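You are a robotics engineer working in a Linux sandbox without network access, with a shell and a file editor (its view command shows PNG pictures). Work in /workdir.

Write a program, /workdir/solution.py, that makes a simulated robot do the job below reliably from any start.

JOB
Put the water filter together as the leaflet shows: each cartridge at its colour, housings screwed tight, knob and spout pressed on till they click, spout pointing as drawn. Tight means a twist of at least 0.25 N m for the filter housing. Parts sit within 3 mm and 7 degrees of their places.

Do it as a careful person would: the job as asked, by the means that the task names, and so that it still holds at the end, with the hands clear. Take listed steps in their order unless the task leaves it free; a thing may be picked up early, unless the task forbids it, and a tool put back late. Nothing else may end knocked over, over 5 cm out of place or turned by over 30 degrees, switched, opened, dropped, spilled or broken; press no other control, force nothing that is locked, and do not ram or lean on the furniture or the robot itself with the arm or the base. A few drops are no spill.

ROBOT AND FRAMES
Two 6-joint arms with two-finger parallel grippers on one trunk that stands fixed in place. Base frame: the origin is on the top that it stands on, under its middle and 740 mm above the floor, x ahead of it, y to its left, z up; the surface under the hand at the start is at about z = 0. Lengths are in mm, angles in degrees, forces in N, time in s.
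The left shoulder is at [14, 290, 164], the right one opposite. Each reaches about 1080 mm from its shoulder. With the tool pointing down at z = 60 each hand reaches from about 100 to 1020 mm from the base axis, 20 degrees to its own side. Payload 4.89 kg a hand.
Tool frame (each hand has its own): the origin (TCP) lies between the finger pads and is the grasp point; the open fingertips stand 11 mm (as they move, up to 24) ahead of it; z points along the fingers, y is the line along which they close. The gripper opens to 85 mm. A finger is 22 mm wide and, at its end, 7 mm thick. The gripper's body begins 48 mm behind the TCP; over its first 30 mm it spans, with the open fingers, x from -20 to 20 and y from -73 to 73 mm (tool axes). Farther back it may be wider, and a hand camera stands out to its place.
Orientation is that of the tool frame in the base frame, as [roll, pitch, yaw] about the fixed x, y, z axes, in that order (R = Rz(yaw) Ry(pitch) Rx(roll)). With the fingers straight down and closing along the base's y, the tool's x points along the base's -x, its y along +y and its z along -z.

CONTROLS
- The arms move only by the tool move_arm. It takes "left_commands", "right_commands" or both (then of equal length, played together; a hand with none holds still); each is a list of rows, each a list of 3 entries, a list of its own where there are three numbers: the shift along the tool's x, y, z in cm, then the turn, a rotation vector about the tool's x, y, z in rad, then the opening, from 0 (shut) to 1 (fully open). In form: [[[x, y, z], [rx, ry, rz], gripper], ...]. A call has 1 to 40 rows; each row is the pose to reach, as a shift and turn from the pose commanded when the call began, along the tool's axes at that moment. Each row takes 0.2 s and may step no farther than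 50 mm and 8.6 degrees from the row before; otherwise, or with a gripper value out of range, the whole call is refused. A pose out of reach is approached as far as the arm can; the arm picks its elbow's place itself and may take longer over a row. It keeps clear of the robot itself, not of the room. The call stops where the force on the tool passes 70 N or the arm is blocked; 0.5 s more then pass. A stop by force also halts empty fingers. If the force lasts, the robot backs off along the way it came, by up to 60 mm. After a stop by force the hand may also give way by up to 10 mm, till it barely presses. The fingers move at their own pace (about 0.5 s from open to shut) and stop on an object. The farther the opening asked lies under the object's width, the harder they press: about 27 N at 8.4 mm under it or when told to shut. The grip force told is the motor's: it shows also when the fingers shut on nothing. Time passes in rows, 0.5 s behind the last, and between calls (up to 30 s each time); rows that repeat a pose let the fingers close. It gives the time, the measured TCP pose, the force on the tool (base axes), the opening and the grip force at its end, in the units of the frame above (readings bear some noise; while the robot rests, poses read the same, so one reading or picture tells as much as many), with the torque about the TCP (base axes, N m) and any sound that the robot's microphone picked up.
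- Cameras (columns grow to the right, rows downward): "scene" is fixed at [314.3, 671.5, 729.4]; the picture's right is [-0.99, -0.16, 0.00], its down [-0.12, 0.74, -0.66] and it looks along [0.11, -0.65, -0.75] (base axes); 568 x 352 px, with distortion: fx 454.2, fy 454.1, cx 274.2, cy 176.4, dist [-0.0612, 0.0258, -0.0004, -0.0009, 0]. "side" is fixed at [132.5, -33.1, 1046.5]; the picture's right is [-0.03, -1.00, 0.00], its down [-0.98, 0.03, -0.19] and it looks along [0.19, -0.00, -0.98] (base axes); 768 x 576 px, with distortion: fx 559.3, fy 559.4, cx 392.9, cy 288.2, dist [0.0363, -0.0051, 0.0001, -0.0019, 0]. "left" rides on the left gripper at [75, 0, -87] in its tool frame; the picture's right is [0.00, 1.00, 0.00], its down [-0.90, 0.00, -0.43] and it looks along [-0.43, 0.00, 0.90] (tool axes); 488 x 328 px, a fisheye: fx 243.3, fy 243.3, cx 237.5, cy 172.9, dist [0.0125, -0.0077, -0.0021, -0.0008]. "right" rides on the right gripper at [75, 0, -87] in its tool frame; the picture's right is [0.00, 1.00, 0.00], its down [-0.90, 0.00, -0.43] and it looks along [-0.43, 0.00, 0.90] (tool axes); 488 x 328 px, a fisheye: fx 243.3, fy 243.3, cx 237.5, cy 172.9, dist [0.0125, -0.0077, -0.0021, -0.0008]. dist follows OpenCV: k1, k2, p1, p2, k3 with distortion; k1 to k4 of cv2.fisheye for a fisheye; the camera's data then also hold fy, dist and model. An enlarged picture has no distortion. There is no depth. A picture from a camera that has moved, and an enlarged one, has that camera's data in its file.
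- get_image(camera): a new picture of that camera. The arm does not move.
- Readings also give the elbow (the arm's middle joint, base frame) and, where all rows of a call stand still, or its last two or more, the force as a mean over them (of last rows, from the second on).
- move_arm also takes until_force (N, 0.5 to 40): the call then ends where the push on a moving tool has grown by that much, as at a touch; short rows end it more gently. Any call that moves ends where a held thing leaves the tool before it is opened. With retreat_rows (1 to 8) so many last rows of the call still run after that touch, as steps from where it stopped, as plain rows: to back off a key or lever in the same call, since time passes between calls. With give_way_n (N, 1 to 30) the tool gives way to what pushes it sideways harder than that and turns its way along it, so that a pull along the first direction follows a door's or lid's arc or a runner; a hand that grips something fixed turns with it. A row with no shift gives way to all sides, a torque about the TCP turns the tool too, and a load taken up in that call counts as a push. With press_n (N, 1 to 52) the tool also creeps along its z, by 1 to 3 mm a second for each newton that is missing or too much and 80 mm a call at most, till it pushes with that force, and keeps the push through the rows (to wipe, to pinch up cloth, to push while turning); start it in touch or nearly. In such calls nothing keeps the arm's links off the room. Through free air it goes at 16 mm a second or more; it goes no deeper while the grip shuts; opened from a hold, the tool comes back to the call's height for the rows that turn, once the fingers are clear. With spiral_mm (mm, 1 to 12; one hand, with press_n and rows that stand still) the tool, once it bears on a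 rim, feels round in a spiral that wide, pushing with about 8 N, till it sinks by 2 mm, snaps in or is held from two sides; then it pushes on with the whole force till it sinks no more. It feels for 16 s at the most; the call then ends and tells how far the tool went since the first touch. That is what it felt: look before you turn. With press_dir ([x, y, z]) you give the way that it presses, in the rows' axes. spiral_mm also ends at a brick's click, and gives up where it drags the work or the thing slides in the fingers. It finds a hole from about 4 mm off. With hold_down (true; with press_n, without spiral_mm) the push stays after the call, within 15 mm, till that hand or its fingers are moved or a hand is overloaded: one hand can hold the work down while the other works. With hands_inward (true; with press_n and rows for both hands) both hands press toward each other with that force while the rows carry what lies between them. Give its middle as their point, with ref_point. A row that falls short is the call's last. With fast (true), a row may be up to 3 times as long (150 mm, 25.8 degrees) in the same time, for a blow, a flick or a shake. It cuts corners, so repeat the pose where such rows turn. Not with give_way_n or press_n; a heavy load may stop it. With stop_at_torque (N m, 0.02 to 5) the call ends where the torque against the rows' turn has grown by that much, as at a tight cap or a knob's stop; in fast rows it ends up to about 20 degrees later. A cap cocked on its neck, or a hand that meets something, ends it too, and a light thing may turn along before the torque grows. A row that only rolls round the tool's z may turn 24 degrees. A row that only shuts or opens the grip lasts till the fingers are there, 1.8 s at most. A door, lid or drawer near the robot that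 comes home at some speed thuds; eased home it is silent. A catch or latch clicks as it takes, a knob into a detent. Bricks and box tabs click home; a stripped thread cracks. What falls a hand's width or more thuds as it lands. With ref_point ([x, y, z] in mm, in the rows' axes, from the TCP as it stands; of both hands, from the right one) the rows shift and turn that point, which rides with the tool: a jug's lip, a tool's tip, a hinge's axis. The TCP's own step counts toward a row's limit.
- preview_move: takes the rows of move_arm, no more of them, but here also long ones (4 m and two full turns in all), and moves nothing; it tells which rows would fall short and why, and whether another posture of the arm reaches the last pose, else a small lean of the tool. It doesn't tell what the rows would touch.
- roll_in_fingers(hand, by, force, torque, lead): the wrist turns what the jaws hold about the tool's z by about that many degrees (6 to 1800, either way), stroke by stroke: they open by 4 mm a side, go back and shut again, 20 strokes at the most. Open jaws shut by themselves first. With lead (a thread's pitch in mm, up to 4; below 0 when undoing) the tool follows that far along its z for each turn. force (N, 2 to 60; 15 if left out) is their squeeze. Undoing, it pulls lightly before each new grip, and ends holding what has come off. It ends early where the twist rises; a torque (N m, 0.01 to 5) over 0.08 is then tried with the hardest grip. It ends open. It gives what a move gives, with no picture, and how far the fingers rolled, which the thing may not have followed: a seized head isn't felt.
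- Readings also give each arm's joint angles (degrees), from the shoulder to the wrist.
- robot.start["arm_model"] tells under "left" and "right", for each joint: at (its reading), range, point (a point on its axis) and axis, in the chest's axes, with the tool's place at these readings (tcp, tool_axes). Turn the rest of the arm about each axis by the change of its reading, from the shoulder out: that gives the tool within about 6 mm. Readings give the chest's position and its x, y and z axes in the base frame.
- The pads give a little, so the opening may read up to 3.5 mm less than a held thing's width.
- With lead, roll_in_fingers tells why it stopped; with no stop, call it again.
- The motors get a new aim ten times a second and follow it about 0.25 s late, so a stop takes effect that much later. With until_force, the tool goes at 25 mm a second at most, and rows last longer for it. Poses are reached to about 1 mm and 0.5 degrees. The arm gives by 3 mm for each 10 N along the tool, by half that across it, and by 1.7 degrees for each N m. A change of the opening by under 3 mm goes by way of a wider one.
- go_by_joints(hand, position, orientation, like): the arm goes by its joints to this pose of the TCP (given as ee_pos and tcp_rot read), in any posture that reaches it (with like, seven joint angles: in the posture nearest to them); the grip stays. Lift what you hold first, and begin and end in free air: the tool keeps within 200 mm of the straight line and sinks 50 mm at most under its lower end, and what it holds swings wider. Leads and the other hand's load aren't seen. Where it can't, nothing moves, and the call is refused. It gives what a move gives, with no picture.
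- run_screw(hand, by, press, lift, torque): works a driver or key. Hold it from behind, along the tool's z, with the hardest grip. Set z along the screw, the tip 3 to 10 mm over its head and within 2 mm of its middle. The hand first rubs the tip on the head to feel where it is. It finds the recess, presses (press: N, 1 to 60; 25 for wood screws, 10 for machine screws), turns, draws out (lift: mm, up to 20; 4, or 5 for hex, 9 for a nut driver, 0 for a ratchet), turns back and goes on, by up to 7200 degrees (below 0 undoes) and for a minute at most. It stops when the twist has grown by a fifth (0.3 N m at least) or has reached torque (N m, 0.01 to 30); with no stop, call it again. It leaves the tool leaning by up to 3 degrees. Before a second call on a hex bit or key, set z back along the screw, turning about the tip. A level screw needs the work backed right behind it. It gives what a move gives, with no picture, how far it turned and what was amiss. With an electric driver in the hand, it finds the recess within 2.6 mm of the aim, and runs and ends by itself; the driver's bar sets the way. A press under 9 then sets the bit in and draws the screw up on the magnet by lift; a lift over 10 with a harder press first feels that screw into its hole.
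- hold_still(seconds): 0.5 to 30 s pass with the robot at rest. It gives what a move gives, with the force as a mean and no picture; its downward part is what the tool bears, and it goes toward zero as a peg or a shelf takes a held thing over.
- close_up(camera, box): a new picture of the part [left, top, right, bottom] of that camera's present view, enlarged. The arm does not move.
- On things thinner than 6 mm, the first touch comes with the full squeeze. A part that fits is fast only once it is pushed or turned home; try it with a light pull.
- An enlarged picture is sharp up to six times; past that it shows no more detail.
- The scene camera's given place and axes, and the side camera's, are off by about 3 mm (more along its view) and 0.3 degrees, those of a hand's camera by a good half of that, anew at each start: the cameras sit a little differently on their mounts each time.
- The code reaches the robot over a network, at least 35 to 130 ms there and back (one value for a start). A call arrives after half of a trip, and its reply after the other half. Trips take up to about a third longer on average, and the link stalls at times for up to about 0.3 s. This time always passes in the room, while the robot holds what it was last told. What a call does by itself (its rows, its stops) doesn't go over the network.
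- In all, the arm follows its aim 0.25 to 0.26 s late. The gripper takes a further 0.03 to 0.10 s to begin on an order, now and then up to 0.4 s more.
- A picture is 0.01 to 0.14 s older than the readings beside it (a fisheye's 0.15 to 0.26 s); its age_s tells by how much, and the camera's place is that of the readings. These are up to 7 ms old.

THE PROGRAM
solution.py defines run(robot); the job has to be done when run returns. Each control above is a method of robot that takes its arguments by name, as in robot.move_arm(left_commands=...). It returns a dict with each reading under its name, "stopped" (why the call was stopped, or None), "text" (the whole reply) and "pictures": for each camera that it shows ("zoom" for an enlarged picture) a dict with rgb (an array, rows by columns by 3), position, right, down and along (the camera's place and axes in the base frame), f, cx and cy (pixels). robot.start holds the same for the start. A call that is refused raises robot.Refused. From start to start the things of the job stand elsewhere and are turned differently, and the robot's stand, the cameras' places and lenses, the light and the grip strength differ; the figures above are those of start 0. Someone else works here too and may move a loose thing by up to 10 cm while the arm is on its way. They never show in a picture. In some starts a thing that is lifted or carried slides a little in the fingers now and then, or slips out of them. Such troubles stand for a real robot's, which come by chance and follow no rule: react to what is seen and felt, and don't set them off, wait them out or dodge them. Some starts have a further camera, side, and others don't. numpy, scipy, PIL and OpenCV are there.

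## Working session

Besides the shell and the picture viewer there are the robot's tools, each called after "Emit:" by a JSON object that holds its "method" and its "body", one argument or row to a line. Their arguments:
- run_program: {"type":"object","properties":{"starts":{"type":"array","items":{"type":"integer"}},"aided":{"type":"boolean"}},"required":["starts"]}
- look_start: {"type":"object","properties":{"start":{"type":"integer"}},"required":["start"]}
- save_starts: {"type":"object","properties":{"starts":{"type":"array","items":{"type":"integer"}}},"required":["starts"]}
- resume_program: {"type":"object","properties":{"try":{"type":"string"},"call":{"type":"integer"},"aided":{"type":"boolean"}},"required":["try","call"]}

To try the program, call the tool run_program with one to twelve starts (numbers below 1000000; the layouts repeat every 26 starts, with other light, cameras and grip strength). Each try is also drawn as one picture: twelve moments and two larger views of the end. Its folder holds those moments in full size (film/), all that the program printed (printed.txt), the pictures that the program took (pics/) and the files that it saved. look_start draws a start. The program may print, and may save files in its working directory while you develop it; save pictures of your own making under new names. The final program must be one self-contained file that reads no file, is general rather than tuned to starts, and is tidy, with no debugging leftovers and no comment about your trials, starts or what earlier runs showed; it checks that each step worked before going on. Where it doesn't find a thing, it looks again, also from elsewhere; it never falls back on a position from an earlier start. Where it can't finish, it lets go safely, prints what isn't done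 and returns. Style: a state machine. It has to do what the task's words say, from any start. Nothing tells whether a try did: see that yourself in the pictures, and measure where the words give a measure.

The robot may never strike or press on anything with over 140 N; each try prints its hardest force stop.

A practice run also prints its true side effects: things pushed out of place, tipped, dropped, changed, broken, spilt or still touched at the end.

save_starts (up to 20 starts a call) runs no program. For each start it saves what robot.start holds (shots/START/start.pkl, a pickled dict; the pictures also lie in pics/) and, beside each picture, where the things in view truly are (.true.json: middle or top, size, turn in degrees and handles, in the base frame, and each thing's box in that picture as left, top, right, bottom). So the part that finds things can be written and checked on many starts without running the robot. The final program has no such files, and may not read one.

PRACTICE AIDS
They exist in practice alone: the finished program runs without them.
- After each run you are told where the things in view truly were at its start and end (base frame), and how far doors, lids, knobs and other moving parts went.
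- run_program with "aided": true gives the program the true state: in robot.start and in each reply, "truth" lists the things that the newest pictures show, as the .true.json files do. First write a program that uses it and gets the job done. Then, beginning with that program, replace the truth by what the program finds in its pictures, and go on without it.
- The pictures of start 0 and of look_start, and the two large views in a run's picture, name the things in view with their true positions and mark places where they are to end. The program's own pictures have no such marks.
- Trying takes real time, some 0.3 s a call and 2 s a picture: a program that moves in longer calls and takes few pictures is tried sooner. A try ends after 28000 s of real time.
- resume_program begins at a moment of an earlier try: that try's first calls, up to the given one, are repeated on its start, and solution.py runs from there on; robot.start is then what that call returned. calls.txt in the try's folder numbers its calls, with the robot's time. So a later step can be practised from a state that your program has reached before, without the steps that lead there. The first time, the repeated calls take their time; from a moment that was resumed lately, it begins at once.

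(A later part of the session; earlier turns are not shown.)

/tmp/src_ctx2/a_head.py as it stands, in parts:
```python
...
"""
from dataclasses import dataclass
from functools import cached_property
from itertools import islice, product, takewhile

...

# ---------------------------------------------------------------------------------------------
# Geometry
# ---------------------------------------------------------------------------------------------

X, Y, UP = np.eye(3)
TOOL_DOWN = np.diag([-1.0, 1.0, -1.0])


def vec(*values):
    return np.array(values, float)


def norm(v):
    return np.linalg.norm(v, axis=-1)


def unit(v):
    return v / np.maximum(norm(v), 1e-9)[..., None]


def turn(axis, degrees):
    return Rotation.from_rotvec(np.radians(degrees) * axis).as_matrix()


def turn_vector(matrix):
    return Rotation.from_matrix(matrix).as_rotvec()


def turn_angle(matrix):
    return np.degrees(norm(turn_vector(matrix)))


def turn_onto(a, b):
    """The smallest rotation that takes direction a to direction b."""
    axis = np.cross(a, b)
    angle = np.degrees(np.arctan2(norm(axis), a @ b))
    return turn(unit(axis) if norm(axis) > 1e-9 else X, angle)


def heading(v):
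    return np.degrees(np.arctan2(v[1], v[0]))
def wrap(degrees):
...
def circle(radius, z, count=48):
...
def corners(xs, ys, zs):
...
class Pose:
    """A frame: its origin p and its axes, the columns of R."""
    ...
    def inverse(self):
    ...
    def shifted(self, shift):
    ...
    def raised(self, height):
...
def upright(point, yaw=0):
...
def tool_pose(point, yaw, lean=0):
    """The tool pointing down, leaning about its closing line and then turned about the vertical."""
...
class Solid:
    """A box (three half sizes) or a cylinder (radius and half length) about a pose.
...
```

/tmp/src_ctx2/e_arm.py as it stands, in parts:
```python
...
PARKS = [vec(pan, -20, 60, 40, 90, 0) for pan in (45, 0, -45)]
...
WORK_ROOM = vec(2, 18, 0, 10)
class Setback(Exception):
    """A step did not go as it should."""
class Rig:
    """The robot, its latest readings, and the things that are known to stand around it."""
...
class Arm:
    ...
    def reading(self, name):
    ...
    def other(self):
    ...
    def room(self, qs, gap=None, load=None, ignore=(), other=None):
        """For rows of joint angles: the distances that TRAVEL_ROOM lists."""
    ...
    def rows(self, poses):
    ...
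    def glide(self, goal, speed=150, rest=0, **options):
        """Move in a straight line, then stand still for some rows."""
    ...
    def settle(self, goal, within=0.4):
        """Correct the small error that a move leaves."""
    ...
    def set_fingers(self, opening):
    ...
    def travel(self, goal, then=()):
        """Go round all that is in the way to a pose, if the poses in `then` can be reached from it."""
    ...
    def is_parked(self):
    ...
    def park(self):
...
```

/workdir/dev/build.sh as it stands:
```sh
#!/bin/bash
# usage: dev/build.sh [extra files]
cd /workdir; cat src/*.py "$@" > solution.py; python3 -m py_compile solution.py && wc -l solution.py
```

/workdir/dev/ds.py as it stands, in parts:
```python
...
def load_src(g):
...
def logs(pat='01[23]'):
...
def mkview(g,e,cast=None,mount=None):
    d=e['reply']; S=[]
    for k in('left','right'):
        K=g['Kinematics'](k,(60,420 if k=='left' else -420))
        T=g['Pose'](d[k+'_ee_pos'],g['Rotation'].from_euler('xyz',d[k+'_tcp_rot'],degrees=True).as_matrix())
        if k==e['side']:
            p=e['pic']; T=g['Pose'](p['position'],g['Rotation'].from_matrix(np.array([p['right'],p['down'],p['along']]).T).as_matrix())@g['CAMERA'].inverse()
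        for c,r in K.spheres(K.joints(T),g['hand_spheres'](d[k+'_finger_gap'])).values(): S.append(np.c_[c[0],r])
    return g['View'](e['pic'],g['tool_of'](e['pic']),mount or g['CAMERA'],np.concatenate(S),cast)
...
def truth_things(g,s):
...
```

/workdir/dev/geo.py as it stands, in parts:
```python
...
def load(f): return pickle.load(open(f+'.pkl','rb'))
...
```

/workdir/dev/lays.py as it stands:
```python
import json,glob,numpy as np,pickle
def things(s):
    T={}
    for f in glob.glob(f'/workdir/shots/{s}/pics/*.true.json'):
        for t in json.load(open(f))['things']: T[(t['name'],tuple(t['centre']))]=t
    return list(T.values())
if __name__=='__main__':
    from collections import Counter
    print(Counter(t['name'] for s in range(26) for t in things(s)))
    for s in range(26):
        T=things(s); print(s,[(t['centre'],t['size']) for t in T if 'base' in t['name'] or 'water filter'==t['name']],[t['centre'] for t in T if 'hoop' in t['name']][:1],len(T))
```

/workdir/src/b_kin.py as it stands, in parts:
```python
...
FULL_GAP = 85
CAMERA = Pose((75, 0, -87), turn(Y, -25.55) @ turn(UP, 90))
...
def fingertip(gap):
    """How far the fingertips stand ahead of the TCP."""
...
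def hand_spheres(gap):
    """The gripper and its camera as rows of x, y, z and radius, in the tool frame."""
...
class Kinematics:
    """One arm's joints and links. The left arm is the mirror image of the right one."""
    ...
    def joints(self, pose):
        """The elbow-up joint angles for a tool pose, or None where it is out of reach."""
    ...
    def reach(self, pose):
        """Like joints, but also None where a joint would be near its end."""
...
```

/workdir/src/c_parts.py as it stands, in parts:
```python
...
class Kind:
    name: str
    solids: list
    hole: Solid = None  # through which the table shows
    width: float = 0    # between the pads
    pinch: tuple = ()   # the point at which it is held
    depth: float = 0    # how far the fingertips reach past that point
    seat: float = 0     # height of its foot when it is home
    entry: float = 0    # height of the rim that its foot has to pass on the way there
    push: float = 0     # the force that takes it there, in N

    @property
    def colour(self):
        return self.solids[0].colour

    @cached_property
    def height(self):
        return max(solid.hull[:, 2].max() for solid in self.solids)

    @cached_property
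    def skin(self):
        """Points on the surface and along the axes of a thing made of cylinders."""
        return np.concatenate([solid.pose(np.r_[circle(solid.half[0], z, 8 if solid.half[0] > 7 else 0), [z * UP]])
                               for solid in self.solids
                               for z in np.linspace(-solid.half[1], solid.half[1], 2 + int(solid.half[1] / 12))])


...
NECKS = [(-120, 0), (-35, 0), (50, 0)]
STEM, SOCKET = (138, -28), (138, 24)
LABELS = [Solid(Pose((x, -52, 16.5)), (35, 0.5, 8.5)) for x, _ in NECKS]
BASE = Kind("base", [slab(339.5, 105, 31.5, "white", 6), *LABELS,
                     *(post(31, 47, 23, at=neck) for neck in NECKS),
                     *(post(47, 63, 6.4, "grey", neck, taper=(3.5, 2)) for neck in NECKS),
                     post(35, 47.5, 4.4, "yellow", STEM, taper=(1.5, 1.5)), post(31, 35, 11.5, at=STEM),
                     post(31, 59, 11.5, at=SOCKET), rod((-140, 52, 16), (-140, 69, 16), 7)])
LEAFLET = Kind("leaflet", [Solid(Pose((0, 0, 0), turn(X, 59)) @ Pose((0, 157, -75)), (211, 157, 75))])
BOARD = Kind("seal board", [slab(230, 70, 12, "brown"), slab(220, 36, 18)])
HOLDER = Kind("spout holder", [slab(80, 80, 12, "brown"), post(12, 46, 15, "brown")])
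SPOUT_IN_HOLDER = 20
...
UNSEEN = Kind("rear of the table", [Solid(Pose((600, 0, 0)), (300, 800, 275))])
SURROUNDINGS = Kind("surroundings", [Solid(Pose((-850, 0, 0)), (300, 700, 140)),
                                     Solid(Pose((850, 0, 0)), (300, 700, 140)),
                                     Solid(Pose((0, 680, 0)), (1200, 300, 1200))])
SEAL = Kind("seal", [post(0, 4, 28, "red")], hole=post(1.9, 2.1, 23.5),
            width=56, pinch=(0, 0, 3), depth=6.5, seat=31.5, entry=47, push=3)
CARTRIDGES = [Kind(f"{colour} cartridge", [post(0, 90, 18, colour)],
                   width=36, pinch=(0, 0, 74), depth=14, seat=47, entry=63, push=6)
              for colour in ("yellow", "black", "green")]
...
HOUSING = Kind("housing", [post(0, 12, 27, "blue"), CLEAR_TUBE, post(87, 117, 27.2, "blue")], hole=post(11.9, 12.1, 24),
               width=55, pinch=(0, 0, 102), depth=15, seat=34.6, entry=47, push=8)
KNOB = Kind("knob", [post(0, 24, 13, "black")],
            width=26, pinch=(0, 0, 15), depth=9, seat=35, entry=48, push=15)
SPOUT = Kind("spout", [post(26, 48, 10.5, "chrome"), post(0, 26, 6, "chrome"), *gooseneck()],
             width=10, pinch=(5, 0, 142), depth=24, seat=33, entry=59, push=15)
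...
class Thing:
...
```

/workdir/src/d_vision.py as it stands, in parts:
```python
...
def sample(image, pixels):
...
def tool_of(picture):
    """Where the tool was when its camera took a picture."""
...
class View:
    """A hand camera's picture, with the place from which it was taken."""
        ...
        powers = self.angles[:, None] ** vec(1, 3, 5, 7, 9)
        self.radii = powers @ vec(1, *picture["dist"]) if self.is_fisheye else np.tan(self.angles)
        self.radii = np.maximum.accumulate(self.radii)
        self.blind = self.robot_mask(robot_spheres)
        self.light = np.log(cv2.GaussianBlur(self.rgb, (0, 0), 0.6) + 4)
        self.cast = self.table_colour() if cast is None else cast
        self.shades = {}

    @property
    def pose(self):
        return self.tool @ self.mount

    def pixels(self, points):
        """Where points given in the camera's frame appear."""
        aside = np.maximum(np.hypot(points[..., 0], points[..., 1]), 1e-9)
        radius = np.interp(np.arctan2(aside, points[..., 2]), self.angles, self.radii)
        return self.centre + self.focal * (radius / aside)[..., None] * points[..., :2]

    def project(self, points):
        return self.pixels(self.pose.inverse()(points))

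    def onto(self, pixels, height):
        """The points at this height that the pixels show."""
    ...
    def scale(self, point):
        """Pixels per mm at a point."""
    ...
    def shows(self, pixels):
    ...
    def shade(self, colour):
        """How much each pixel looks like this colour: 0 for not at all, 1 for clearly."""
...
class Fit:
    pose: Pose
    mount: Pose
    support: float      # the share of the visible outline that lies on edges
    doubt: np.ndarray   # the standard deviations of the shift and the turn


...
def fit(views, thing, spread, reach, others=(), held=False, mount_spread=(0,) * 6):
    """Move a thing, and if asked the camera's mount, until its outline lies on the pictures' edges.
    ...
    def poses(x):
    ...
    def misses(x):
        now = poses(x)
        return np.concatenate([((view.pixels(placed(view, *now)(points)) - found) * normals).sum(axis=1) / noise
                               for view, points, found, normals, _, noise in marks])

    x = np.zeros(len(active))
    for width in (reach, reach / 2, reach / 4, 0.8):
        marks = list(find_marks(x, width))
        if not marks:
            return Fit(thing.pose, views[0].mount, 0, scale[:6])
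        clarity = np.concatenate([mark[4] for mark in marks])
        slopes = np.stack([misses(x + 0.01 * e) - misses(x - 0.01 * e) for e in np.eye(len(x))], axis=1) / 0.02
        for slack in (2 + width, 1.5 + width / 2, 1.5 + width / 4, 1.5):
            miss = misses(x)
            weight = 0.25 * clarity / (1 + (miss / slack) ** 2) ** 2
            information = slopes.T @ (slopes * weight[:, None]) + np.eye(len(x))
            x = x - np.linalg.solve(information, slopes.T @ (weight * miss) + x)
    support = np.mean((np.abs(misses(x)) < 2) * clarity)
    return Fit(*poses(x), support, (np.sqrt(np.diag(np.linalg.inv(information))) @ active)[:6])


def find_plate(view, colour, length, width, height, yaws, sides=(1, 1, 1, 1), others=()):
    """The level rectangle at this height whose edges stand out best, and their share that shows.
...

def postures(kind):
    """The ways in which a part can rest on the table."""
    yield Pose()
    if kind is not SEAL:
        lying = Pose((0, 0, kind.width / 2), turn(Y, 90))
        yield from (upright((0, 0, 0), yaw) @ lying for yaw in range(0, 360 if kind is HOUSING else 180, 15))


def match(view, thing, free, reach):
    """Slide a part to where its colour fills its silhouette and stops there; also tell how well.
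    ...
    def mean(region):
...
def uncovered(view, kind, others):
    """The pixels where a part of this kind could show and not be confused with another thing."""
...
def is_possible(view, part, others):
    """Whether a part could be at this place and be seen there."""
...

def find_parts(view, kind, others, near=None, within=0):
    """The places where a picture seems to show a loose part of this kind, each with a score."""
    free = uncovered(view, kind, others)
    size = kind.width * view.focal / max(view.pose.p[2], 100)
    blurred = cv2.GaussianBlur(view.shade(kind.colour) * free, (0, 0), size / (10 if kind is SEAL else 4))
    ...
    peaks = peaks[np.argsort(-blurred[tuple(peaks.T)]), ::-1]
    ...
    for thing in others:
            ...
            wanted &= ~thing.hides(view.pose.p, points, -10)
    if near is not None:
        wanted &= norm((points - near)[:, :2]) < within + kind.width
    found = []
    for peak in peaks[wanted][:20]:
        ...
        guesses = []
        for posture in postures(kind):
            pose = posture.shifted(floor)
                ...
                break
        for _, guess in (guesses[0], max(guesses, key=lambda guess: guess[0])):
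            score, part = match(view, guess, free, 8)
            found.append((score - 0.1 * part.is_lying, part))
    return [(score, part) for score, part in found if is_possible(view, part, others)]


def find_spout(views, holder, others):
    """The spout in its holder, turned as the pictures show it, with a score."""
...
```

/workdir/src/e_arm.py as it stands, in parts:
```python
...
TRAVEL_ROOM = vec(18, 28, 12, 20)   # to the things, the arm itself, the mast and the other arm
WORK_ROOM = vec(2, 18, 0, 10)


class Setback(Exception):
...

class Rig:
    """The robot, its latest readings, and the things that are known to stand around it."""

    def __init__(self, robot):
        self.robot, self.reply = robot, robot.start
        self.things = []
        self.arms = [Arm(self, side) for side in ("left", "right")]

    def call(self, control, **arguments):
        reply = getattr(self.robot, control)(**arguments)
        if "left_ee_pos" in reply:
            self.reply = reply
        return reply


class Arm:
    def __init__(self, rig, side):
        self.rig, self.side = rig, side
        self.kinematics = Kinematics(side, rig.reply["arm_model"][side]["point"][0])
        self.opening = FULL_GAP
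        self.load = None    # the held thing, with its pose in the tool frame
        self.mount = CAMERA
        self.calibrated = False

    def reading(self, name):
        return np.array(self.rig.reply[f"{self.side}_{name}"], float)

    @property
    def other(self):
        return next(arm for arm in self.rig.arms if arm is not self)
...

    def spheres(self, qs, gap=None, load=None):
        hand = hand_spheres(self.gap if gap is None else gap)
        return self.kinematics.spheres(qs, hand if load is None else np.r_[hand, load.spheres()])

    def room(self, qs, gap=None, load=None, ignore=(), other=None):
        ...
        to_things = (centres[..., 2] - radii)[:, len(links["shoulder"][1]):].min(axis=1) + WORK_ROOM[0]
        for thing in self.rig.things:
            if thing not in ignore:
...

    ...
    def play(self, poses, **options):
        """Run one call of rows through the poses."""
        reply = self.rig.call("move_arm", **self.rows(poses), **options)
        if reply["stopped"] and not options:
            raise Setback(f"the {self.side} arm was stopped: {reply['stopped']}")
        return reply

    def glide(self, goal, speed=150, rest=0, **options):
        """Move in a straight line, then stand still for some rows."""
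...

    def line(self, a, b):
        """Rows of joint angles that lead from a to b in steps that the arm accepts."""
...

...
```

```bash
cd /workdir && python3 - <<'E'
p='src/d_vision.py'
s=open(p).read()
s=s.replace('''def postures(kind):
    """The ways in which a part can rest on the table."""
    yield Pose()
    if kind is not SEAL:
''','''def postures(kind, may_lie):
    """The ways in which a part can rest on the table."""
    yield Pose()
    if may_lie and kind is not SEAL:
''')
s=s.replace('def find_parts(view, kind, others, near=None, within=0):','def find_parts(view, kind, others, may_lie):')
s=s.replace('''    if near is not None:
        wanted &= norm((points - near)[:, :2]) < within + kind.width
''','')
s=s.replace('in postures(kind):','in postures(kind, may_lie):')
s=s.replace('''        for _, guess in (guesses[0], max(guesses, key=lambda guess: guess[0])):
            score, part = match(view, guess, free, 8)
            found.append((score - 0.1 * part.is_lying, part))
    return [(score, part) for score, part in found if is_possible(view, part, others)]
''','''        for _, guess in {guesses[0], max(guesses, key=lambda guess: guess[0])}:
            found.append(match(view, guess, free, 8))
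    return [part for score, part in found if score > kind.least_score and is_possible(view, part, others)]
''')
s=s.replace('loose part of this kind, each with a score."""','loose part of this kind."""')
s=s[:s.index('def find_spout')]
s=s.replace('''    support = np.mean((np.abs(misses(x)) < 2) * clarity)
    return Fit(*poses(x), support, (np.sqrt(np.diag(np.linalg.inv(information))) @ active)[:6])
''','''    borne = (np.abs(misses(x)) < 2) * clarity
    facing = np.concatenate([mark[3] for mark in marks]) @ circle(1, 0, 12)[:6, :2].T
    weights = facing ** 4 + 0.03
    return Fit(*poses(x), float(np.min(borne @ weights / (weights.sum(axis=0) + 1))))
''')
s=s.replace("return Fit(thing.pose, views[0].mount, 0, scale[:6])","return Fit(thing.pose, views[0].mount, 0)")
s=s.replace('''    support: float      # the share of the visible outline that lies on edges
    doubt: np.ndarray   # the standard deviations of the shift and the turn
''','''    support: float  # the share of the outline that lies on edges, in the direction where it is least
''')
open(p,'w').write(s)

p='src/c_parts.py'
s=open(p).read()
s=s.replace('''    @cached_property
    def height(self):''','''    @property
    def least_score(self):
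        """How well a part has to match a picture; thin ones stand out less."""
        return 0.15 if self.colour in ("red", "chrome") else 0.33

    @cached_property
    def height(self):''')
open(p,'w').write(s)

open('src/e_scene.py','w').write('''class Scene:
    """What is known to stand on the table. The parts that are home count as pieces of the base."""

    def __init__(self):
        self.base = self.leaflet = self.board = self.holder = None
        self.bounds = Thing(UNSEEN, Pose())
        self.loose = []
        self.mirages = []   # what was taken for a part, but was not there at a closer look
        self.upset = False  # whether a part may have fallen over

    @property
    def things(self):
        fixed = (self.bounds, self.base, self.leaflet, self.board, self.holder)
        return [thing for thing in fixed if thing] + self.loose

    def others(self, thing):
        return [other for other in self.things if other is not thing]

    def parts(self, kind):
        return [part for part in self.loose if part.kind is kind]

    def mount(self, part, spot):
        """Make a part that is home a piece of the base."""
        self.loose.remove(part)
        seat = Pose((*spot, part.kind.seat))
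        pieces = [Solid(seat @ solid.pose, solid.half) for solid in part.kind.solids]
        self.base.kind = Kind(BASE.name, self.base.kind.solids + pieces)

    def find_stand(self, views, kind, known, held=()):
        """The base, the board or the holder: checked where it was, or else searched for."""
        others = self.loose + list(held)
        length, width, height = 2 * kind.solids[0].half

        def refined(pose, reach):
            return fit(views, Thing(kind, pose), vec(1, 1, 0, 0, 0, 100 / length) * reach / 2, reach, others)

        fits = [refined(known.pose, 6)] if known else []
        if not fits or fits[0].support < 0.5:
            avoided = [thing for thing in (self.base, self.board, self.holder, self.bounds)
                       if thing and thing is not known and thing.kind is not UNSEEN]
            for view in views:
                score, pose = find_plate(view, kind.colour, length, width, min(height, 27), range(-90, 90, 3),
                                         others=avoided)
                fits += [refined(pose @ upright((0, 0, 0), yaw), 8) for yaw in (0, 180) if score > 0.3]
        best = max(fits, key=lambda found: found.support, default=None)
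        return Thing(kind, best.pose) if best and best.support > 0.3 else None

    def find_base(self, views, held=()):
        base = self.find_stand(views, self.base.kind if self.base else BASE, self.base, held)
        if base and not self.base:
            self.bounds = Thing(SURROUNDINGS, base.pose)
        self.base = base or self.base
        return base is not None

    def find_leaflet(self, views):
        yaws = heading(self.base.pose.R[:, 0]) + np.arange(-30, 31, 3)
        score, pose = max((find_plate(view, "white", 420, 0, 0, yaws, (1, 0, 0, 0), [self.base, self.bounds])
                           for view in views), key=lambda found: found[0])
        if score > 0.35:
            self.leaflet = Thing(LEAFLET, pose)

    def find_supports(self, views):
        self.board = self.find_stand(views, BOARD, self.board) or self.board
        self.holder = self.find_stand(views, HOLDER, self.holder) or self.holder

    def score(self, views, part, others):
        """How well a part matches the pictures in which it should be plain to see; None if there are none."""
        scores = []
        for view in views:
            free, pixels = uncovered(view, part.kind, others), view.project(part.skin)
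            if np.mean(view.shows(pixels) * sample(free, pixels[None])[0]) > 0.6:
                scores.append(match(view, part, free, 7)[0])
        return np.mean(scores) - 0.1 * part.is_lying if scores else None

    def search(self, views, kind, count, instead=None):
        """The likeliest parts of a kind that are not known yet, at most so many."""
        others = self.others(instead)
        if kind is SPOUT:
            foot = self.holder and self.holder.pose.p + SPOUT_IN_HOLDER * UP
            guesses = [(views[0], Thing(SPOUT, upright(foot, yaw))) for yaw in range(0, 360, 6) if self.holder]
        else:
            guesses = [(view, part) for view in views for part in find_parts(view, kind, others, self.upset)]
        scored = [(self.score(views, part, others) or kind.least_score, view, part) for view, part in guesses
                  if not any(mirage.kind is kind and norm(mirage.middle - part.middle) < 15 for mirage in self.mirages)]
        found = []
        for score, view, part in sorted(scored, key=lambda item: -item[0]):
            if len(found) < count and score >= kind.least_score and is_possible(view, part, found):
                found.append(part)
        return found

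    def follow(self, views):
        """Keep up with the loose parts that have been moved."""
        for part in self.loose:
            score = self.score(views, part, self.others(part))
            if score is not None and score < part.kind.least_score:
                for found in self.search(views, part.kind, 1, instead=part):
                    part.pose = found.pose

    def complete(self, views, kinds):
        """Look for the parts that are wanted and not known; the black ones last, as they are easily mistaken."""
        for kind in sorted(dict.fromkeys(kinds), key=lambda kind: kind.colour == "black"):
            lacking = kinds.count(kind) - len(self.parts(kind))
            if lacking > 0:
                self.loose += self.search(views, kind, lacking)
        return all(len(self.parts(kind)) >= kinds.count(kind) for kind in kinds)

    def read_labels(self, view):
        """The cartridges in the order of the colours on the base's front."""
        patch = corners(np.linspace(-30, 30, 21), [0], (-6, -4, 4, 6))
        pixels = [view.project((self.base.pose @ label.pose)(patch))[None] for label in LABELS]
        return max(permutations(CARTRIDGES), key=lambda kinds: sum(
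            sample(view.shade(kind.colour), at).mean() for kind, at in zip(kinds, pixels)))


''')
E
git mv 2>/dev/null; mv src/e_arm.py src/f_arm.py; sed -i 's/from itertools import islice, product, takewhile/from itertools import islice, permutations, product, takewhile/; s/^from functools import cached_property/from enum import Enum, auto\nfrom functools import cached_property/' src/a_head.py
cat > dev/t.py <<'E'
from ds import *
import time
load_src(globals()); G=globals()
W=[SEAL]*3+CARTRIDGES+[HOUSING]*3+[KNOB,SPOUT]
for s,L in logs():
    T=truth_things(G,s); V=[mkview(G,e) for e in L if e['tag']=='survey']; t0=time.time(); out=[]
    S=Scene(); S.find_base(V); S.find_leaflet(V); S.find_supports(V); ok=S.complete(V,W)
    for t in S.things[1:]:
        d=min(norm(t.pose.p-u.pose.p) for u in T if u.kind is t.kind); sc=S.score(V,t,S.others(t)) if t in S.loose else fit(V,t,(2,2,0,0,0,1),3,S.loose).support if t.kind.colour else 0
        out.append('%s %.0f/%.0f'%(t.kind.name[:2],d,100*(sc or 0)))
    e=[e for e in L if e['tag']=='cal1']
    print(s,len(V),ok,'%.1fs'%(time.time()-t0),' '.join(out),e and ''.join(k.name[0] for k in S.read_labels(mkview(G,e[0],V[0].cast))))
E
python3 dev/t.py
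```

```text
1 1 True 6.4s ba 4/92 le 4/0 se 4/95 sp 3/55 se 5/37 se 4/36 se 4/32 ye 4/79 gr 5/89 ho 6/75 ho 4/73 ho 2/73 sp 3/19 bl 4/80 kn 5/54 []
15 2 True 13.6s ba 3/48 le 3/0 se 2/43 sp 2/59 se 5/43 se 4/41 se 3/40 ye 2/77 gr 3/82 ho 4/84 ho 5/73 ho 3/73 sp 2/44 bl 2/76 kn 4/73 ybg
1 1 True 6.4s ba 4/89 le 4/0 se 4/95 sp 3/51 se 6/40 se 4/39 se 4/34 ye 4/76 gr 5/89 ho 5/75 ho 4/75 ho 4/71 sp 3/20 bl 4/81 kn 4/53 []
12 1 False 5.0s ba 4/63 le 4/0 se 3/52 se 4/39 se 3/36 se 3/34 ye 3/80 gr 3/85 ho 4/70 ho 3/70 ho 1/62 bl 2/83 kn 7/55 []
17 2 True 11.8s ba 2/54 le 4/0 se 2/95 sp 2/59 se 4/36 se 1/36 se 3/34 ye 2/79 gr 3/81 ho 1/76 ho 3/74 ho 0/67 sp 2/34 bl 5/81 kn 2/63 ybg
21 2 True 14.2s ba 2/87 le 2/0 se 2/91 sp 3/69 se 1/41 se 3/39 se 4/38 ye 0/82 gr 1/86 ho 2/70 ho 3/70 ho 3/68 sp 3/34 bl 2/79 kn 5/52 ybg
25 2 False 14.8s ba 2/69 le 3/0 se 1/72 sp 2/78 se 3/35 se 6/35 se 2/35 ye 2/79 gr 1/85 ho 1/60 ho 2/58 sp 2/32 bl 4/74 kn 5/67 ybg
30 2 True 12.8s ba 2/51 le 16/0 se 1/71 sp 2/54 se 2/32 se 4/31 se 2/31 ye 4/81 gr 2/81 ho 4/76 ho 3/64 ho 1/63 sp 2/30 bl 3/80 kn 1/72 ybg
44 1 True 5.8s ba 3/82 le 5/0 se 1/52 sp 4/62 se 1/37 se 3/35 se 2/34 ye 1/85 gr 1/87 ho 2/77 ho 2/74 ho 5/68 sp 4/32 bl 4/84 kn 6/56 []
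9 2 True 12.6s ba 2/65 le 3/0 se 1/43 sp 2/70 se 2/30 se 3/29 se 2/28 ye 4/76 gr 4/84 ho 3/80 ho 7/74 ho 4/55 sp 2/32 bl 2/79 kn 5/56 ybg
```

```bash
cd /workdir && python3 - <<'E'
p='src/e_scene.py'
s=open(p).read()
old=s[s.index("        def refined(pose, reach):"):s.index("        best = max(fits")]
new='''        def refined(view, pose, reach):
            return fit([view], Thing(kind, pose), vec(1, 1, 0, 0, 0, 100 / length) * reach / 2, reach, others)

        fits = [refined(view, known.pose, 6) for view in views if known]
        if all(found.support < 0.55 for found in fits):
            avoided = [thing for thing in (self.base, self.board, self.holder, self.bounds)
                       if thing and thing is not known and thing.kind is not UNSEEN]
            for view in views:
                score, pose = find_plate(view, kind.colour, length, width, min(height, 27), range(-90, 90, 3),
                                         others=avoided)
                fits += [refined(view, pose @ upright((0, 0, 0), yaw), 8) for yaw in (0, 180) if score > 0.3]
'''
s=s.replace(old,new).replace("best.support > 0.3 else","best.support > 0.35 else")
open(p,'w').write(s)

p='src/f_arm.py'
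s=open(p).read()
old=s[s.index('class Rig:'):s.index('    def reading(self')]
new='''class Rig:
    """The robot, its latest readings, what it has heard, and the scene around it."""

    def __init__(self, robot):
        self.robot, self.reply = robot, robot.start
        self.sounds = []
        self.scene = Scene()
        self.arms = [Arm(self, side) for side in ("left", "right")]

    def call(self, control, **arguments):
        reply = getattr(self.robot, control)(**arguments)
        if "left_ee_pos" in reply:
            self.reply = reply
        for heard in re.findall(r"^heard: (.*)", reply["text"], re.MULTILINE):
            self.sounds += re.findall(r"snap|click|pop", heard)
        return reply


class Arm:
    def __init__(self, rig, side):
        self.rig, self.side = rig, side
        self.kinematics = Kinematics(side, rig.reply["arm_model"][side]["point"][0])
        self.opening = FULL_GAP
        self.load = None    # the held thing, with its pose in the tool frame
        self.mount, self.cast, self.is_calibrated = CAMERA, None, False
        picture = rig.reply["pictures"].get(side) or rig.call("get_image", camera=side)["pictures"][side]
        self.camera_offset = tool_of(picture).p - self.pose.p

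'''
s=s.replace(old,new)
s=s.replace('''    def spheres(self, qs, gap=None, load=None):
        hand = hand_spheres(self.gap if gap is None else gap)
        return self.kinematics.spheres(qs, hand if load is None else np.r_[hand, load.spheres()])
''','''    @property
    def held(self):
        """The load where it is in the room, as a list of one thing or none."""
        return [Thing(self.load.kind, self.pose @ self.load.pose)] if self.load else []

    def look(self, box=None):
        """A picture from the hand camera, or an enlarged part of it."""
        if box:
            picture = self.rig.call("close_up", camera=self.side, box=box)["pictures"]["zoom"]
        else:
            picture = self.rig.call("get_image", camera=self.side)["pictures"][self.side]
        spheres = [np.c_[centres[0], radii] for arm in self.rig.arms
                   for centres, radii in arm.spheres(arm.joints).values()]
        view = View(picture, tool_of(picture).shifted(-self.camera_offset), self.mount, np.concatenate(spheres), self.cast)
        self.cast = view.cast
        return view

    def spheres(self, qs, gap=None, load=None):
        hand = hand_spheres(self.gap if gap is None else gap)
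        if load:
            hand = np.r_[hand, np.c_[load.skin, np.zeros(len(load.skin))]]
        return self.kinematics.spheres(qs, hand)
''')
s=s.replace("for thing in self.rig.things:","for thing in self.rig.scene.things:")
s=s.replace('''        reply = self.rig.call("move_arm", **self.rows(poses), **options)
''','''        reply = self.rig.call("move_arm", **self.rows(poses), **options)
        if self.load and (self.gap < self.load.kind.width - 5 or "left the tool" in reply["text"]):
            name, self.load = self.load.kind.name, None
            self.rig.scene.upset = True
            raise Setback(f"the {name} slipped out of the fingers")
''')
s=s.replace('''    def line(self, a, b):''','''    def feel_to(self, goal, speed, force):
        """Move slowly in a straight line; tell whether the tool met something on the way."""
        return bool(self.glide(goal, speed, until_force=force)["stopped"])

    def press(self, force, **options):
        """Push straight down."""
        self.play(8 * [self.pose], press_n=force, press_dir=(-self.pose.R[2]).tolist(), **options)

    def relax(self):
        """Give way until the tool no longer pushes on anything."""
        for _ in range(4):
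            force = self.reading("ft_force")
            if norm(force) < 2.5:
                break
            self.glide(self.pose.shifted(force * COMPLIANCE))

    def line(self, a, b):''')
s=s.replace('''WORK_ROOM = vec(2, 18, 0, 10)
''','''WORK_ROOM = vec(2, 18, 0, 10)
COMPLIANCE = vec(0.15, 0.15, 0.3)   # mm for each N
''')
open(p,'w').write(s)
p='src/a_head.py'
s=open(p).read()
s=s.replace('from dataclasses import','import re\nfrom dataclasses import')
open(p,'w').write(s)

open('src/g_plan.py','w').write('''# ---------------------------------------------------------------------------------------------
# Choosing a grasp
# ---------------------------------------------------------------------------------------------

HOVER = 60          # the tool looks from this far above its work
FINGER_PLAY = 18    # by this much the fingers open wider than a part
SQUEEZE = 9


@dataclass
class Grasp:
    arm: Arm
    part: Thing
    hold: Pose      # the tool in the part's frame
    cost: float

    @property
    def tool(self):
        return self.part.pose @ self.hold


def slant(tool):
    return 180 - tool.tilt


def holds(kind, lean):
    """The ways to hold a part with the tool leaning by this much, each from the deepest to the shallowest."""
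    for yaw in range(0, 360, 180 if kind is SPOUT else 15):
        for sign in {1, -1} if lean else {1}:
            tool = tool_pose(kind.pinch, yaw, sign * lean)
            yield [tool @ Pose((0, 0, share * kind.depth - fingertip(kind.width))) for share in (1, 0.75, 0.5, 0.33)]


def effort(arm, tool, kind, part=None):
    """How awkward it is to work at a tool pose and above it; infinite where it can't be done."""
    qs = [arm.kinematics.reach(tool.raised(height)) for height in (0, HOVER / 3, HOVER)]
    if any(q is None for q in qs):
        return np.inf
    spare = np.concatenate([arm.room(qs, kind.width + play, ignore=[part], other=PARKS[0]) - WORK_ROOM
                            for play in (0, FINGER_PLAY)])
    if spare.min() < 0:
        return np.inf
    cramped = np.maximum(14 - spare.min(axis=1), 0).mean()
    return slant(tool) + 2 * cramped + 0.1 * max(abs(qs[0][5]) - 120, 0)


def placings(arm, kind, hold, seat):
    """The part's poses on its seat that this hold allows, each with its cost, the best first."""
    lift = max(kind.depth - kind.pinch[2], 0) + 3
    found = []
    for yaw in range(0, 360, 360 if kind is SPOUT else 15):
        pose = seat @ upright((0, 0, 0), yaw)
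        tool = (pose @ hold).raised(lift)
        view_across = tool.R[:, 0] @ seat.R[:, 1]
        found.append((effort(arm, tool, kind) + 8 * (1 - abs(view_across)) + 4 * view_across, pose))
    return sorted((item for item in found if item[0] < np.inf), key=lambda item: item[0])


def grasps(rig, parts, seat, leans):
    """Grasps on these parts from which they can be put on the seat, the best first."""
    for lean in leans:
        found = []
        for arm, part in product(rig.arms, parts):
            kind, placing_costs = part.kind, {}
            for depths in holds(kind, lean):
                tool = part.pose @ depths[0]
                if slant(tool) > 62 or abs(tool.R[2, 1]) > 0.2 or arm.kinematics.reach(tool) is None:
                    continue
                costs = (effort(arm, part.pose @ hold, kind, part) + 10 * i for i, hold in enumerate(depths))
                cost, hold = next(((cost, hold) for cost, hold in zip(costs, depths) if cost < np.inf), (np.inf, None))
                if hold is None:
                    continue
                alike = np.sign(hold.R[0, 0].round(2) if kind is SPOUT else 0), np.sign(hold.R[2, 0].round(2))
                if alike not in placing_costs:
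                    placing_costs[alike] = min((cost for cost, _ in placings(arm, kind, hold, seat)), default=np.inf)
                turning = np.abs(arm.kinematics.joints(tool) - arm.joints).max()
                cost += placing_costs[alike] + 0.03 * turning + 6 * (not arm.other.is_parked())
                cost += 0.01 * norm(tool.p - seat.p) + 0.01 * norm(tool.p - arm.kinematics.base)
                if kind is SPOUT and hold.R[0, 0] > 0:
                    cost += 25  # the gooseneck would hide the plug from the camera
                if cost < np.inf:
                    found.append(Grasp(arm, part, hold, cost))
        yield from sorted(found, key=lambda grasp: grasp.cost)[:8]


''')
open('src/h_job.py','w').write('''# ---------------------------------------------------------------------------------------------
# The job
# ---------------------------------------------------------------------------------------------

# From where the table is searched: which hand, its place, its yaw and its lean.
OUTLOOKS = [(0, (385, 240, 430), 0, -15), (1, (385, -140, 430), 0, -15),
            (0, (250, 150, 400), 0, -20), (1, (270, -200, 400), 0, -20),
            (0, (430, 260, 350), 0, 0), (1, (430, -160, 350), 0, 0),
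            (0, (350, 80, 400), -90, -10), (1, (350, -20, 400), 90, -10)]
# From where a camera's mount is measured, over the base; the last place faces the labels.
MOUNT_VIEWS = [((-40, 0, 175), 0), ((40, 0, 175), 180), ((0, -100, 190), 90)]
MOUNT_ZOOM = [158, 40, 318, 200]
PITCH, TIGHT = 3, 0.4
MOST_SETBACKS = 8


class State(Enum):
    SURVEY = auto()
    CALIBRATE = auto()
    CHOOSE = auto()
    AIM = auto()
    GRASP = auto()
    CARRY = auto()
    ALIGN = auto()
    INSERT = auto()
    SCREW = auto()
    CLICK = auto()
    RELEASE = auto()
    CHECK = auto()
    RECOVER = auto()
    FINISH = auto()
    END = auto()


@dataclass(eq=False)
class Step:
    kind: Kind
    spot: tuple
    setbacks: int = 0
    first_sound: int = 0        # the sounds from this one on belong to the step
    is_tight: bool = False


class Job:
    """The state machine. Each state is a method that returns the next state or raises a Setback."""

    def __init__(self, robot):
        self.rig = Rig(robot)
        self.scene = self.rig.scene
        self.steps = self.leaflet_steps(CARTRIDGES)
        self.arm, self.grip = self.rig.arms[0], None

    @staticmethod
    def leaflet_steps(cartridges):
        return ([Step(SEAL, neck) for neck in NECKS] + [Step(*pair) for pair in zip(cartridges, NECKS)]
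                + [Step(HOUSING, neck) for neck in NECKS] + [Step(KNOB, STEM), Step(SPOUT, SOCKET)])

    def run(self):
        state = State.SURVEY
        while state is not State.END:
            try:
                state = getattr(self, state.name.lower())()
            except (Setback, self.rig.robot.Refused) as trouble:
                print(f"{state.name.lower()}: {trouble}")
                if state is State.FINISH:
                    break
                self.step.setbacks += 1
                state = State.RECOVER if self.step.setbacks <= MOST_SETBACKS else State.FINISH
        for step in self.steps:
            print(f"Not done: the {step.kind.name} at {step.spot} on the base.")
        if not self.steps:
            print("The water filter is assembled.")

    @property
    def step(self):
        return self.steps[0]

    @property
    def seat(self):
        return self.scene.base.pose @ Pose((*self.step.spot, self.step.kind.seat))

    @property
    def foot(self):
        """The height of the held part's foot."""
        return self.arm.held[0].pose.p[2]

    @property
    def passing_height(self):
        """At which the part's foot is safely above all that stands on its seat."""
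        return 16 + max(solid.hull[:, 2].max() for solid in self.scene.base.kind.solids
                        if norm(solid.pose.p[:2] - self.step.spot) < 5)

    @property
    def has_clicked(self):
        sounds = self.rig.sounds[self.step.first_sound:]
        return bool(sounds) and sounds[-1] != "pop"

    def over_seat(self, height):
        """The tool pose that has the held part upright over its seat, with its foot at this height."""
        held = self.arm.held[0].pose
        axes = self.seat.R if self.step.kind is SPOUT else turn_onto(held.axis, UP) @ held.R
        return Pose((*self.seat.p[:2], height), axes) @ self.arm.load.pose.inverse()

    def is_on_seat(self, part):
        return part.kind is self.step.kind and norm((part.pose.p - self.seat.p)[:2]) < 4 and part.pose.tilt < 7

    def is_home(self, part):
        error = part.pose.p - self.seat.p
        if part.kind is SPOUT and abs(wrap(heading(part.pose.R[:, 0]) - heading(self.seat.R[:, 0]))) > 6:
            return False
        is_fast = {HOUSING: self.step.is_tight, KNOB: self.has_clicked, SPOUT: self.has_clicked}.get(part.kind, True)
        return self.is_on_seat(part) and error[2] < 4 and is_fast

    def find_on_seat(self, views):
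        """Whether the pictures show the step's part on its seat, at any height; if so, the scene learns of it."""
        kind = self.step.kind
        self.scene.loose = [part for part in self.scene.loose if not self.is_on_seat(part)]
        spread = (1, 1, 3, 1, 1, 4 if kind is SPOUT else 0)
        fits = [fit([view], Thing(kind, self.seat.raised(rise)), spread, 4, self.scene.things)
                for view in views for rise in np.arange(0, kind.entry - kind.seat + 3, 5)]
        best = max(fits, key=lambda found: found.support - 0.004 * found.pose.p[2])
        part = Thing(kind, best.pose)
        if best.support < 0.25 or not self.is_on_seat(part):
            return False
        self.scene.loose.append(part)
        return True

    # -- the states --

    def survey(self):
        """Look over the table, from more and more places, until all that is needed has been seen."""
        scene, views = self.scene, []
        needed = [step.kind for step in self.steps[bool(self.arm.load):]]
        for index, (hand, point, yaw, lean) in enumerate(OUTLOOKS):
            arm = self.rig.arms[hand]
            arm.other.park()
            if arm.load or not arm.travel(tool_pose(point, yaw, lean)):
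                continue
            views.append(arm.look())
            if index == 0 or not scene.find_base(views):
                continue
            scene.find_leaflet(views)
            scene.find_supports(views)
            scene.follow(views)
            if arm.is_calibrated and not self.arm.load:
                self.find_on_seat(views)
            if scene.complete(views, needed) and scene.leaflet:
                break
        if not scene.leaflet:
            raise Setback("the base and its leaflet are not to be seen")
        if not all(arm.is_calibrated for arm in self.rig.arms):
            return State.CALIBRATE
        return State.CARRY if self.arm.load else State.CHOOSE

    def calibrate(self):
        """Measure how each camera sits on its hand, with the base as the gauge, and read the labels."""
        scene = self.scene
        for arm in sorted(self.rig.arms, key=Arm.is_parked):
            if arm.is_calibrated:
                continue
            arm.other.park()
            views = []
            for point, yaw in MOUNT_VIEWS:
                tool = scene.base.pose @ tool_pose(point, yaw)
                if any(arm.travel(tool.raised(height)) for height in (0, 50)):
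                    views += [arm.look(MOUNT_ZOOM), arm.look()]
            if len(views) < 4 or not scene.find_base(views[-1:]):
                raise Setback(f"the {arm.side} camera gets no good view of the base")
            found = fit(views, scene.base, (3, 3, 0, 0, 0, 1), 8, scene.loose, mount_spread=(2, 2, 2, 0.2, 0.2, 0.2))
            if found.support < 0.45:
                raise Setback(f"the {arm.side} camera's pictures of the base don't agree")
            scene.base.pose, arm.mount, views[-1].mount, arm.is_calibrated = found.pose, found.mount, found.mount, True
            self.steps = self.leaflet_steps(scene.read_labels(views[-1]))
            scene.follow(views[-1:])
        return State.CHOOSE

    def choose(self):
        """Pick a part for the step, an arm and a grasp, and go to above it."""
        kind = self.step.kind
        parts = self.scene.parts(kind)
        seated = [part for part in parts if self.is_on_seat(part)]
        if seated and self.is_home(seated[0]):
            self.scene.mount(seated[0], self.steps.pop(0).spot)
            if self.steps:
                self.step.first_sound = len(self.rig.sounds)
            return State.CHOOSE if self.steps else State.FINISH
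        if not parts:
            raise Setback(f"no {kind.name} is to be seen")
        options = [(seated, (0,))] if seated else [
            ([part for part in parts if not part.is_lying], (0, 15, 30, 45)),
            ([part for part in parts if part.is_lying], (45, 60, 30))]
        for candidates, leans in options:
            for self.grip in grasps(self.rig, candidates, self.seat, leans):
                self.arm = self.grip.arm
                self.arm.other.park()
                self.arm.opening = min(kind.width + FINGER_PLAY, FULL_GAP)
                if self.arm.travel(self.grip.tool.raised(HOVER), then=[self.grip.tool]):
                    return State.AIM
        raise Setback(f"no hand can reach the {kind.name}")

    def aim(self):
        """Look at the part from close by, and find its place exactly."""
        scene, part = self.scene, self.grip.part
        views, expected = [self.arm.look()], part.pose
        if part.kind is SEAL:
            scene.board = scene.find_stand(views, BOARD, scene.board) or scene.board
        if part.kind is SPOUT:
            scene.holder = scene.find_stand(views, HOLDER, scene.holder) or scene.holder
        scene.follow(views)
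        if norm(part.pose.p - expected.p) > 15 or turn_angle(part.pose.R.T @ expected.R) > 10:
            self.step.setbacks += 0.25
            return State.CHOOSE
        turns = (2, 2, 8) if part.kind is SPOUT else (0, 0, 6 * part.is_lying)
        found = fit(views, part, (4, 4, 0, *turns), 8, scene.others(part))
        score = scene.score(views, Thing(part.kind, found.pose), scene.others(part))
        if found.support < 0.25 or (score or 1) < part.kind.least_score:
            scene.loose.remove(part)
            scene.mirages.append(part)
            raise Setback(f"the {part.kind.name} is not where it was seen")
        part.pose = found.pose
        return State.GRASP

    def grasp(self):
        arm, part, tool = self.arm, self.grip.part, self.grip.tool
        arm.glide(tool.raised(HOVER * 0.8), speed=80)
        if arm.feel_to(tool.raised(2), speed=25, force=4):
            raise Setback(f"the fingers met something on their way to the {part.kind.name}")
        arm.settle(tool)
        arm.set_fingers(part.kind.width - SQUEEZE)
        self.scene.loose.remove(part)
        if abs(arm.gap - part.kind.width) > 4:
            self.scene.upset = True
            raise Setback(f"the fingers did not close on the {part.kind.name}")
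        held = arm.pose.inverse() @ part.pose
        arm.load = Thing(part.kind, held.shifted(-held(part.kind.pinch)[1] * Y))
        if self.is_on_seat(part) and self.foot < part.kind.entry and part.kind in (HOUSING, KNOB, SPOUT):
            return State.SCREW if part.kind is HOUSING else State.CLICK
        arm.glide(arm.pose.raised(HOVER * 0.8), speed=60)
        return State.CARRY

    def carry(self):
        arm, hold = self.arm, self.arm.load.pose.inverse()
        arm.other.park()
        for _, pose in placings(arm, self.step.kind, hold, self.seat)[:6]:
            tool = pose @ hold
            if arm.travel(tool.raised(self.passing_height - pose.p[2]), then=[tool]):
                return State.ALIGN
        raise Setback(f"there is no way to the seat of the {self.step.kind.name}")

    def align(self):
        """See the held part and the base in one picture, and bring the part over its seat."""
        arm = self.arm
        for _ in range(4):
            view = arm.look()
            found = fit([view], arm.load, (2, 0.5, 2, 0.5, 3, 0), 6, held=True)
            if found.support > 0.2:
                arm.load.pose = found.pose
            if not self.scene.find_base([view], arm.held):
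                raise Setback("the base is not where it was")
            goal = self.over_seat(self.passing_height)
            off = norm((goal.p - arm.pose.p)[:2]) + turn_angle(goal.R.T @ arm.pose.R)
            if off > 25:
                self.step.setbacks += 0.25
                return State.CARRY
            if off < 3:
                break
            arm.glide(goal, speed=60)
        return State.INSERT

    def insert(self):
        arm, kind = self.arm, self.step.kind
        arm.settle(self.over_seat(self.passing_height - 6), within=1)
        if kind is HOUSING and arm.feel_to(self.over_seat(kind.entry + 10), speed=25, force=3):
            raise Setback("the housing does not pass over the cartridge")
        arm.settle(self.over_seat(kind.entry + (19 if kind is SEAL else 8)), within=0.3)
        arm.feel_to(self.over_seat(kind.seat - 4), speed=10, force=3)
        if kind is HOUSING:
            is_coaxial = arm.load.pose.tilt > 178.5 and norm(arm.load.pose(kind.pinch)[:2]) < 1.5
            return State.SCREW if is_coaxial else State.RELEASE
        if self.foot > kind.entry - 6:
            arm.press(max(kind.push, 8), spiral_mm=4)
        if self.foot > kind.entry - 6:
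            raise Setback(f"the {kind.name} does not find its seat")
        return State.CLICK if kind in (KNOB, SPOUT) else State.RELEASE

    def screw(self):
        arm = self.arm
        arm.press(HOUSING.push)
        arm.relax()
        arm.load = None
        reply = self.rig.call("roll_in_fingers", hand=arm.side, by=1500, force=20, torque=TIGHT, lead=PITCH)
        arm.opening = arm.gap
        self.step.is_tight = "torque asked for" in reply["text"]
        return State.RELEASE

    def click(self):
        for share in (1, 1.3):
            if not self.has_clicked:
                self.arm.press(share * self.step.kind.push)
        return State.RELEASE

    def release(self):
        arm = self.arm
        arm.relax()
        arm.load = None
        arm.set_fingers(self.step.kind.width + FINGER_PLAY)
        arm.glide(arm.pose.raised(HOVER), speed=80, rest=1)
        return State.CHECK

    def check(self):
        views = [self.arm.look()]
        if not (self.scene.find_base(views) and self.find_on_seat(views)):
            raise Setback(f"the {self.step.kind.name} is not to be seen on its seat")
        if not self.is_home(self.scene.loose[-1]):
            self.step.setbacks += 1
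        return State.CHOOSE if self.step.setbacks <= MOST_SETBACKS else State.FINISH

    def recover(self):
        """Draw the hand clear, with its load if it still has it, and look afresh."""
        arm = self.arm
        if not arm.load and arm.opening < arm.gap + 3 and arm.gap < self.step.kind.width + 5:
            arm.set_fingers(self.step.kind.width + FINGER_PLAY)
        if arm.pose.p[2] < 260:
            arm.glide(arm.pose.raised(HOVER), speed=60)
        if arm.load and self.step.setbacks % 3:
            return State.CARRY
        return State.SURVEY

    def finish(self):
        """Put back what is still held, and take the hands clear."""
        arm = self.arm
        if arm.load:
            tool = self.grip.part.pose @ arm.load.pose.inverse()
            arm.travel(tool.raised(HOVER))
            arm.feel_to(arm.pose.raised(-HOVER - 10), speed=15, force=3)
            arm.load = None
            arm.set_fingers(arm.gap + FINGER_PLAY)
            arm.glide(arm.pose.raised(HOVER), speed=60)
        arm.park()
        arm.other.park()
        return State.END


def run(robot):
    Job(robot).run()
''')
E
dev/build.sh; cat > dev/plan_test.py <<'E'
from ds import *
import time
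load_src(globals()); G=globals()
class Rb: pass
def mkrig(s):
    r=Rb(); r.start=pickle.load(open(f'/workdir/shots/{s}/start.pkl','rb')); r.Refused=KeyError
    J=Job(r); rig=J.rig; rig.reply=dict(r.start)
    T=truth_things(G,s); S=rig.scene
    for t in T:
        if t.kind.width: S.loose.append(t)
        else: setattr(S,{BASE:'base',LEAFLET:'leaflet',BOARD:'board',HOLDER:'holder'}[t.kind],t)
    S.bounds=Thing(SURROUNDINGS,S.base.pose)
    def follow(self,poses): put(self,poses[-1]); self.rig.n=getattr(self.rig,'n',0)+len(poses)
    Arm.follow=follow; Arm.accepts=lambda self,p: True
    return J
def put(arm,pose,gap=None):
    d=arm.rig.reply; d[arm.side+'_ee_pos']=pose.p; d[arm.side+'_tcp_rot']=Rotation.from_matrix(pose.R).as_euler('xyz',True)
    d[arm.side+'_finger_gap']=arm.opening if gap is None else gap
if __name__=='__main__':
  for s in map(int,sys.argv[1:]):
    J=mkrig(s); S=J.scene; out=[]; t0=time.time()
    for arm in J.rig.arms: put(arm,arm.kinematics.poses(PARKS)[0])
    o=''
    for hand,point,yaw,lean in OUTLOOKS:
        arm=J.rig.arms[hand]; arm.other.park(); o+='+' if arm.travel(tool_pose(point,yaw,lean)) else '-'
    for arm in J.rig.arms:
        arm.other.park(); o+=' '
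        for point,yaw in MOUNT_VIEWS: o+='+' if arm.travel(S.base.pose@tool_pose(point,yaw)) else '-'
    while J.steps:
        k=J.step.kind
        try:
            J.choose(); g=J.grip; arm=g.arm; S.loose.remove(g.part); arm.load=Thing(k,g.hold.inverse()); put(arm,g.tool.raised(48),k.width); arm.opening=k.width
            J.carry(); yaw=wrap(heading(-arm.pose.R[:,0]))
            out.append('%s%s%s%d>%d'%(k.name[0],arm.side[0].upper(),'/%d/'%round(slant(g.tool)) if slant(g.tool)>1 else '',round(wrap(heading(-g.tool.R[:,0]))),round(yaw)))
            put(arm,J.over_seat(k.seat+60),k.width+18); arm.load=None
        except Setback as e:
            out.append('FAIL '+str(e)); J.arm.load=None
        p=Thing(k,J.seat); S.loose.append(p); S.mount(p,J.steps.pop(0).spot)
    print(s,o,'%.0fs'%(time.time()-t0),J.rig.n,' '.join(out),flush=True)
E
(python3 dev/plan_test.py $(seq 0 12) > /tmp/p1.txt 2>&1 &  python3 dev/plan_test.py $(seq 13 25) > /tmp/p2.txt 2>&1; wait); cat /tmp/p1.txt /tmp/p2.txt
```

```text
1544 solution.py
Still running in the background as job /tmp/bash_jobs.1000/ce312d41eabd (pid 3000).
```

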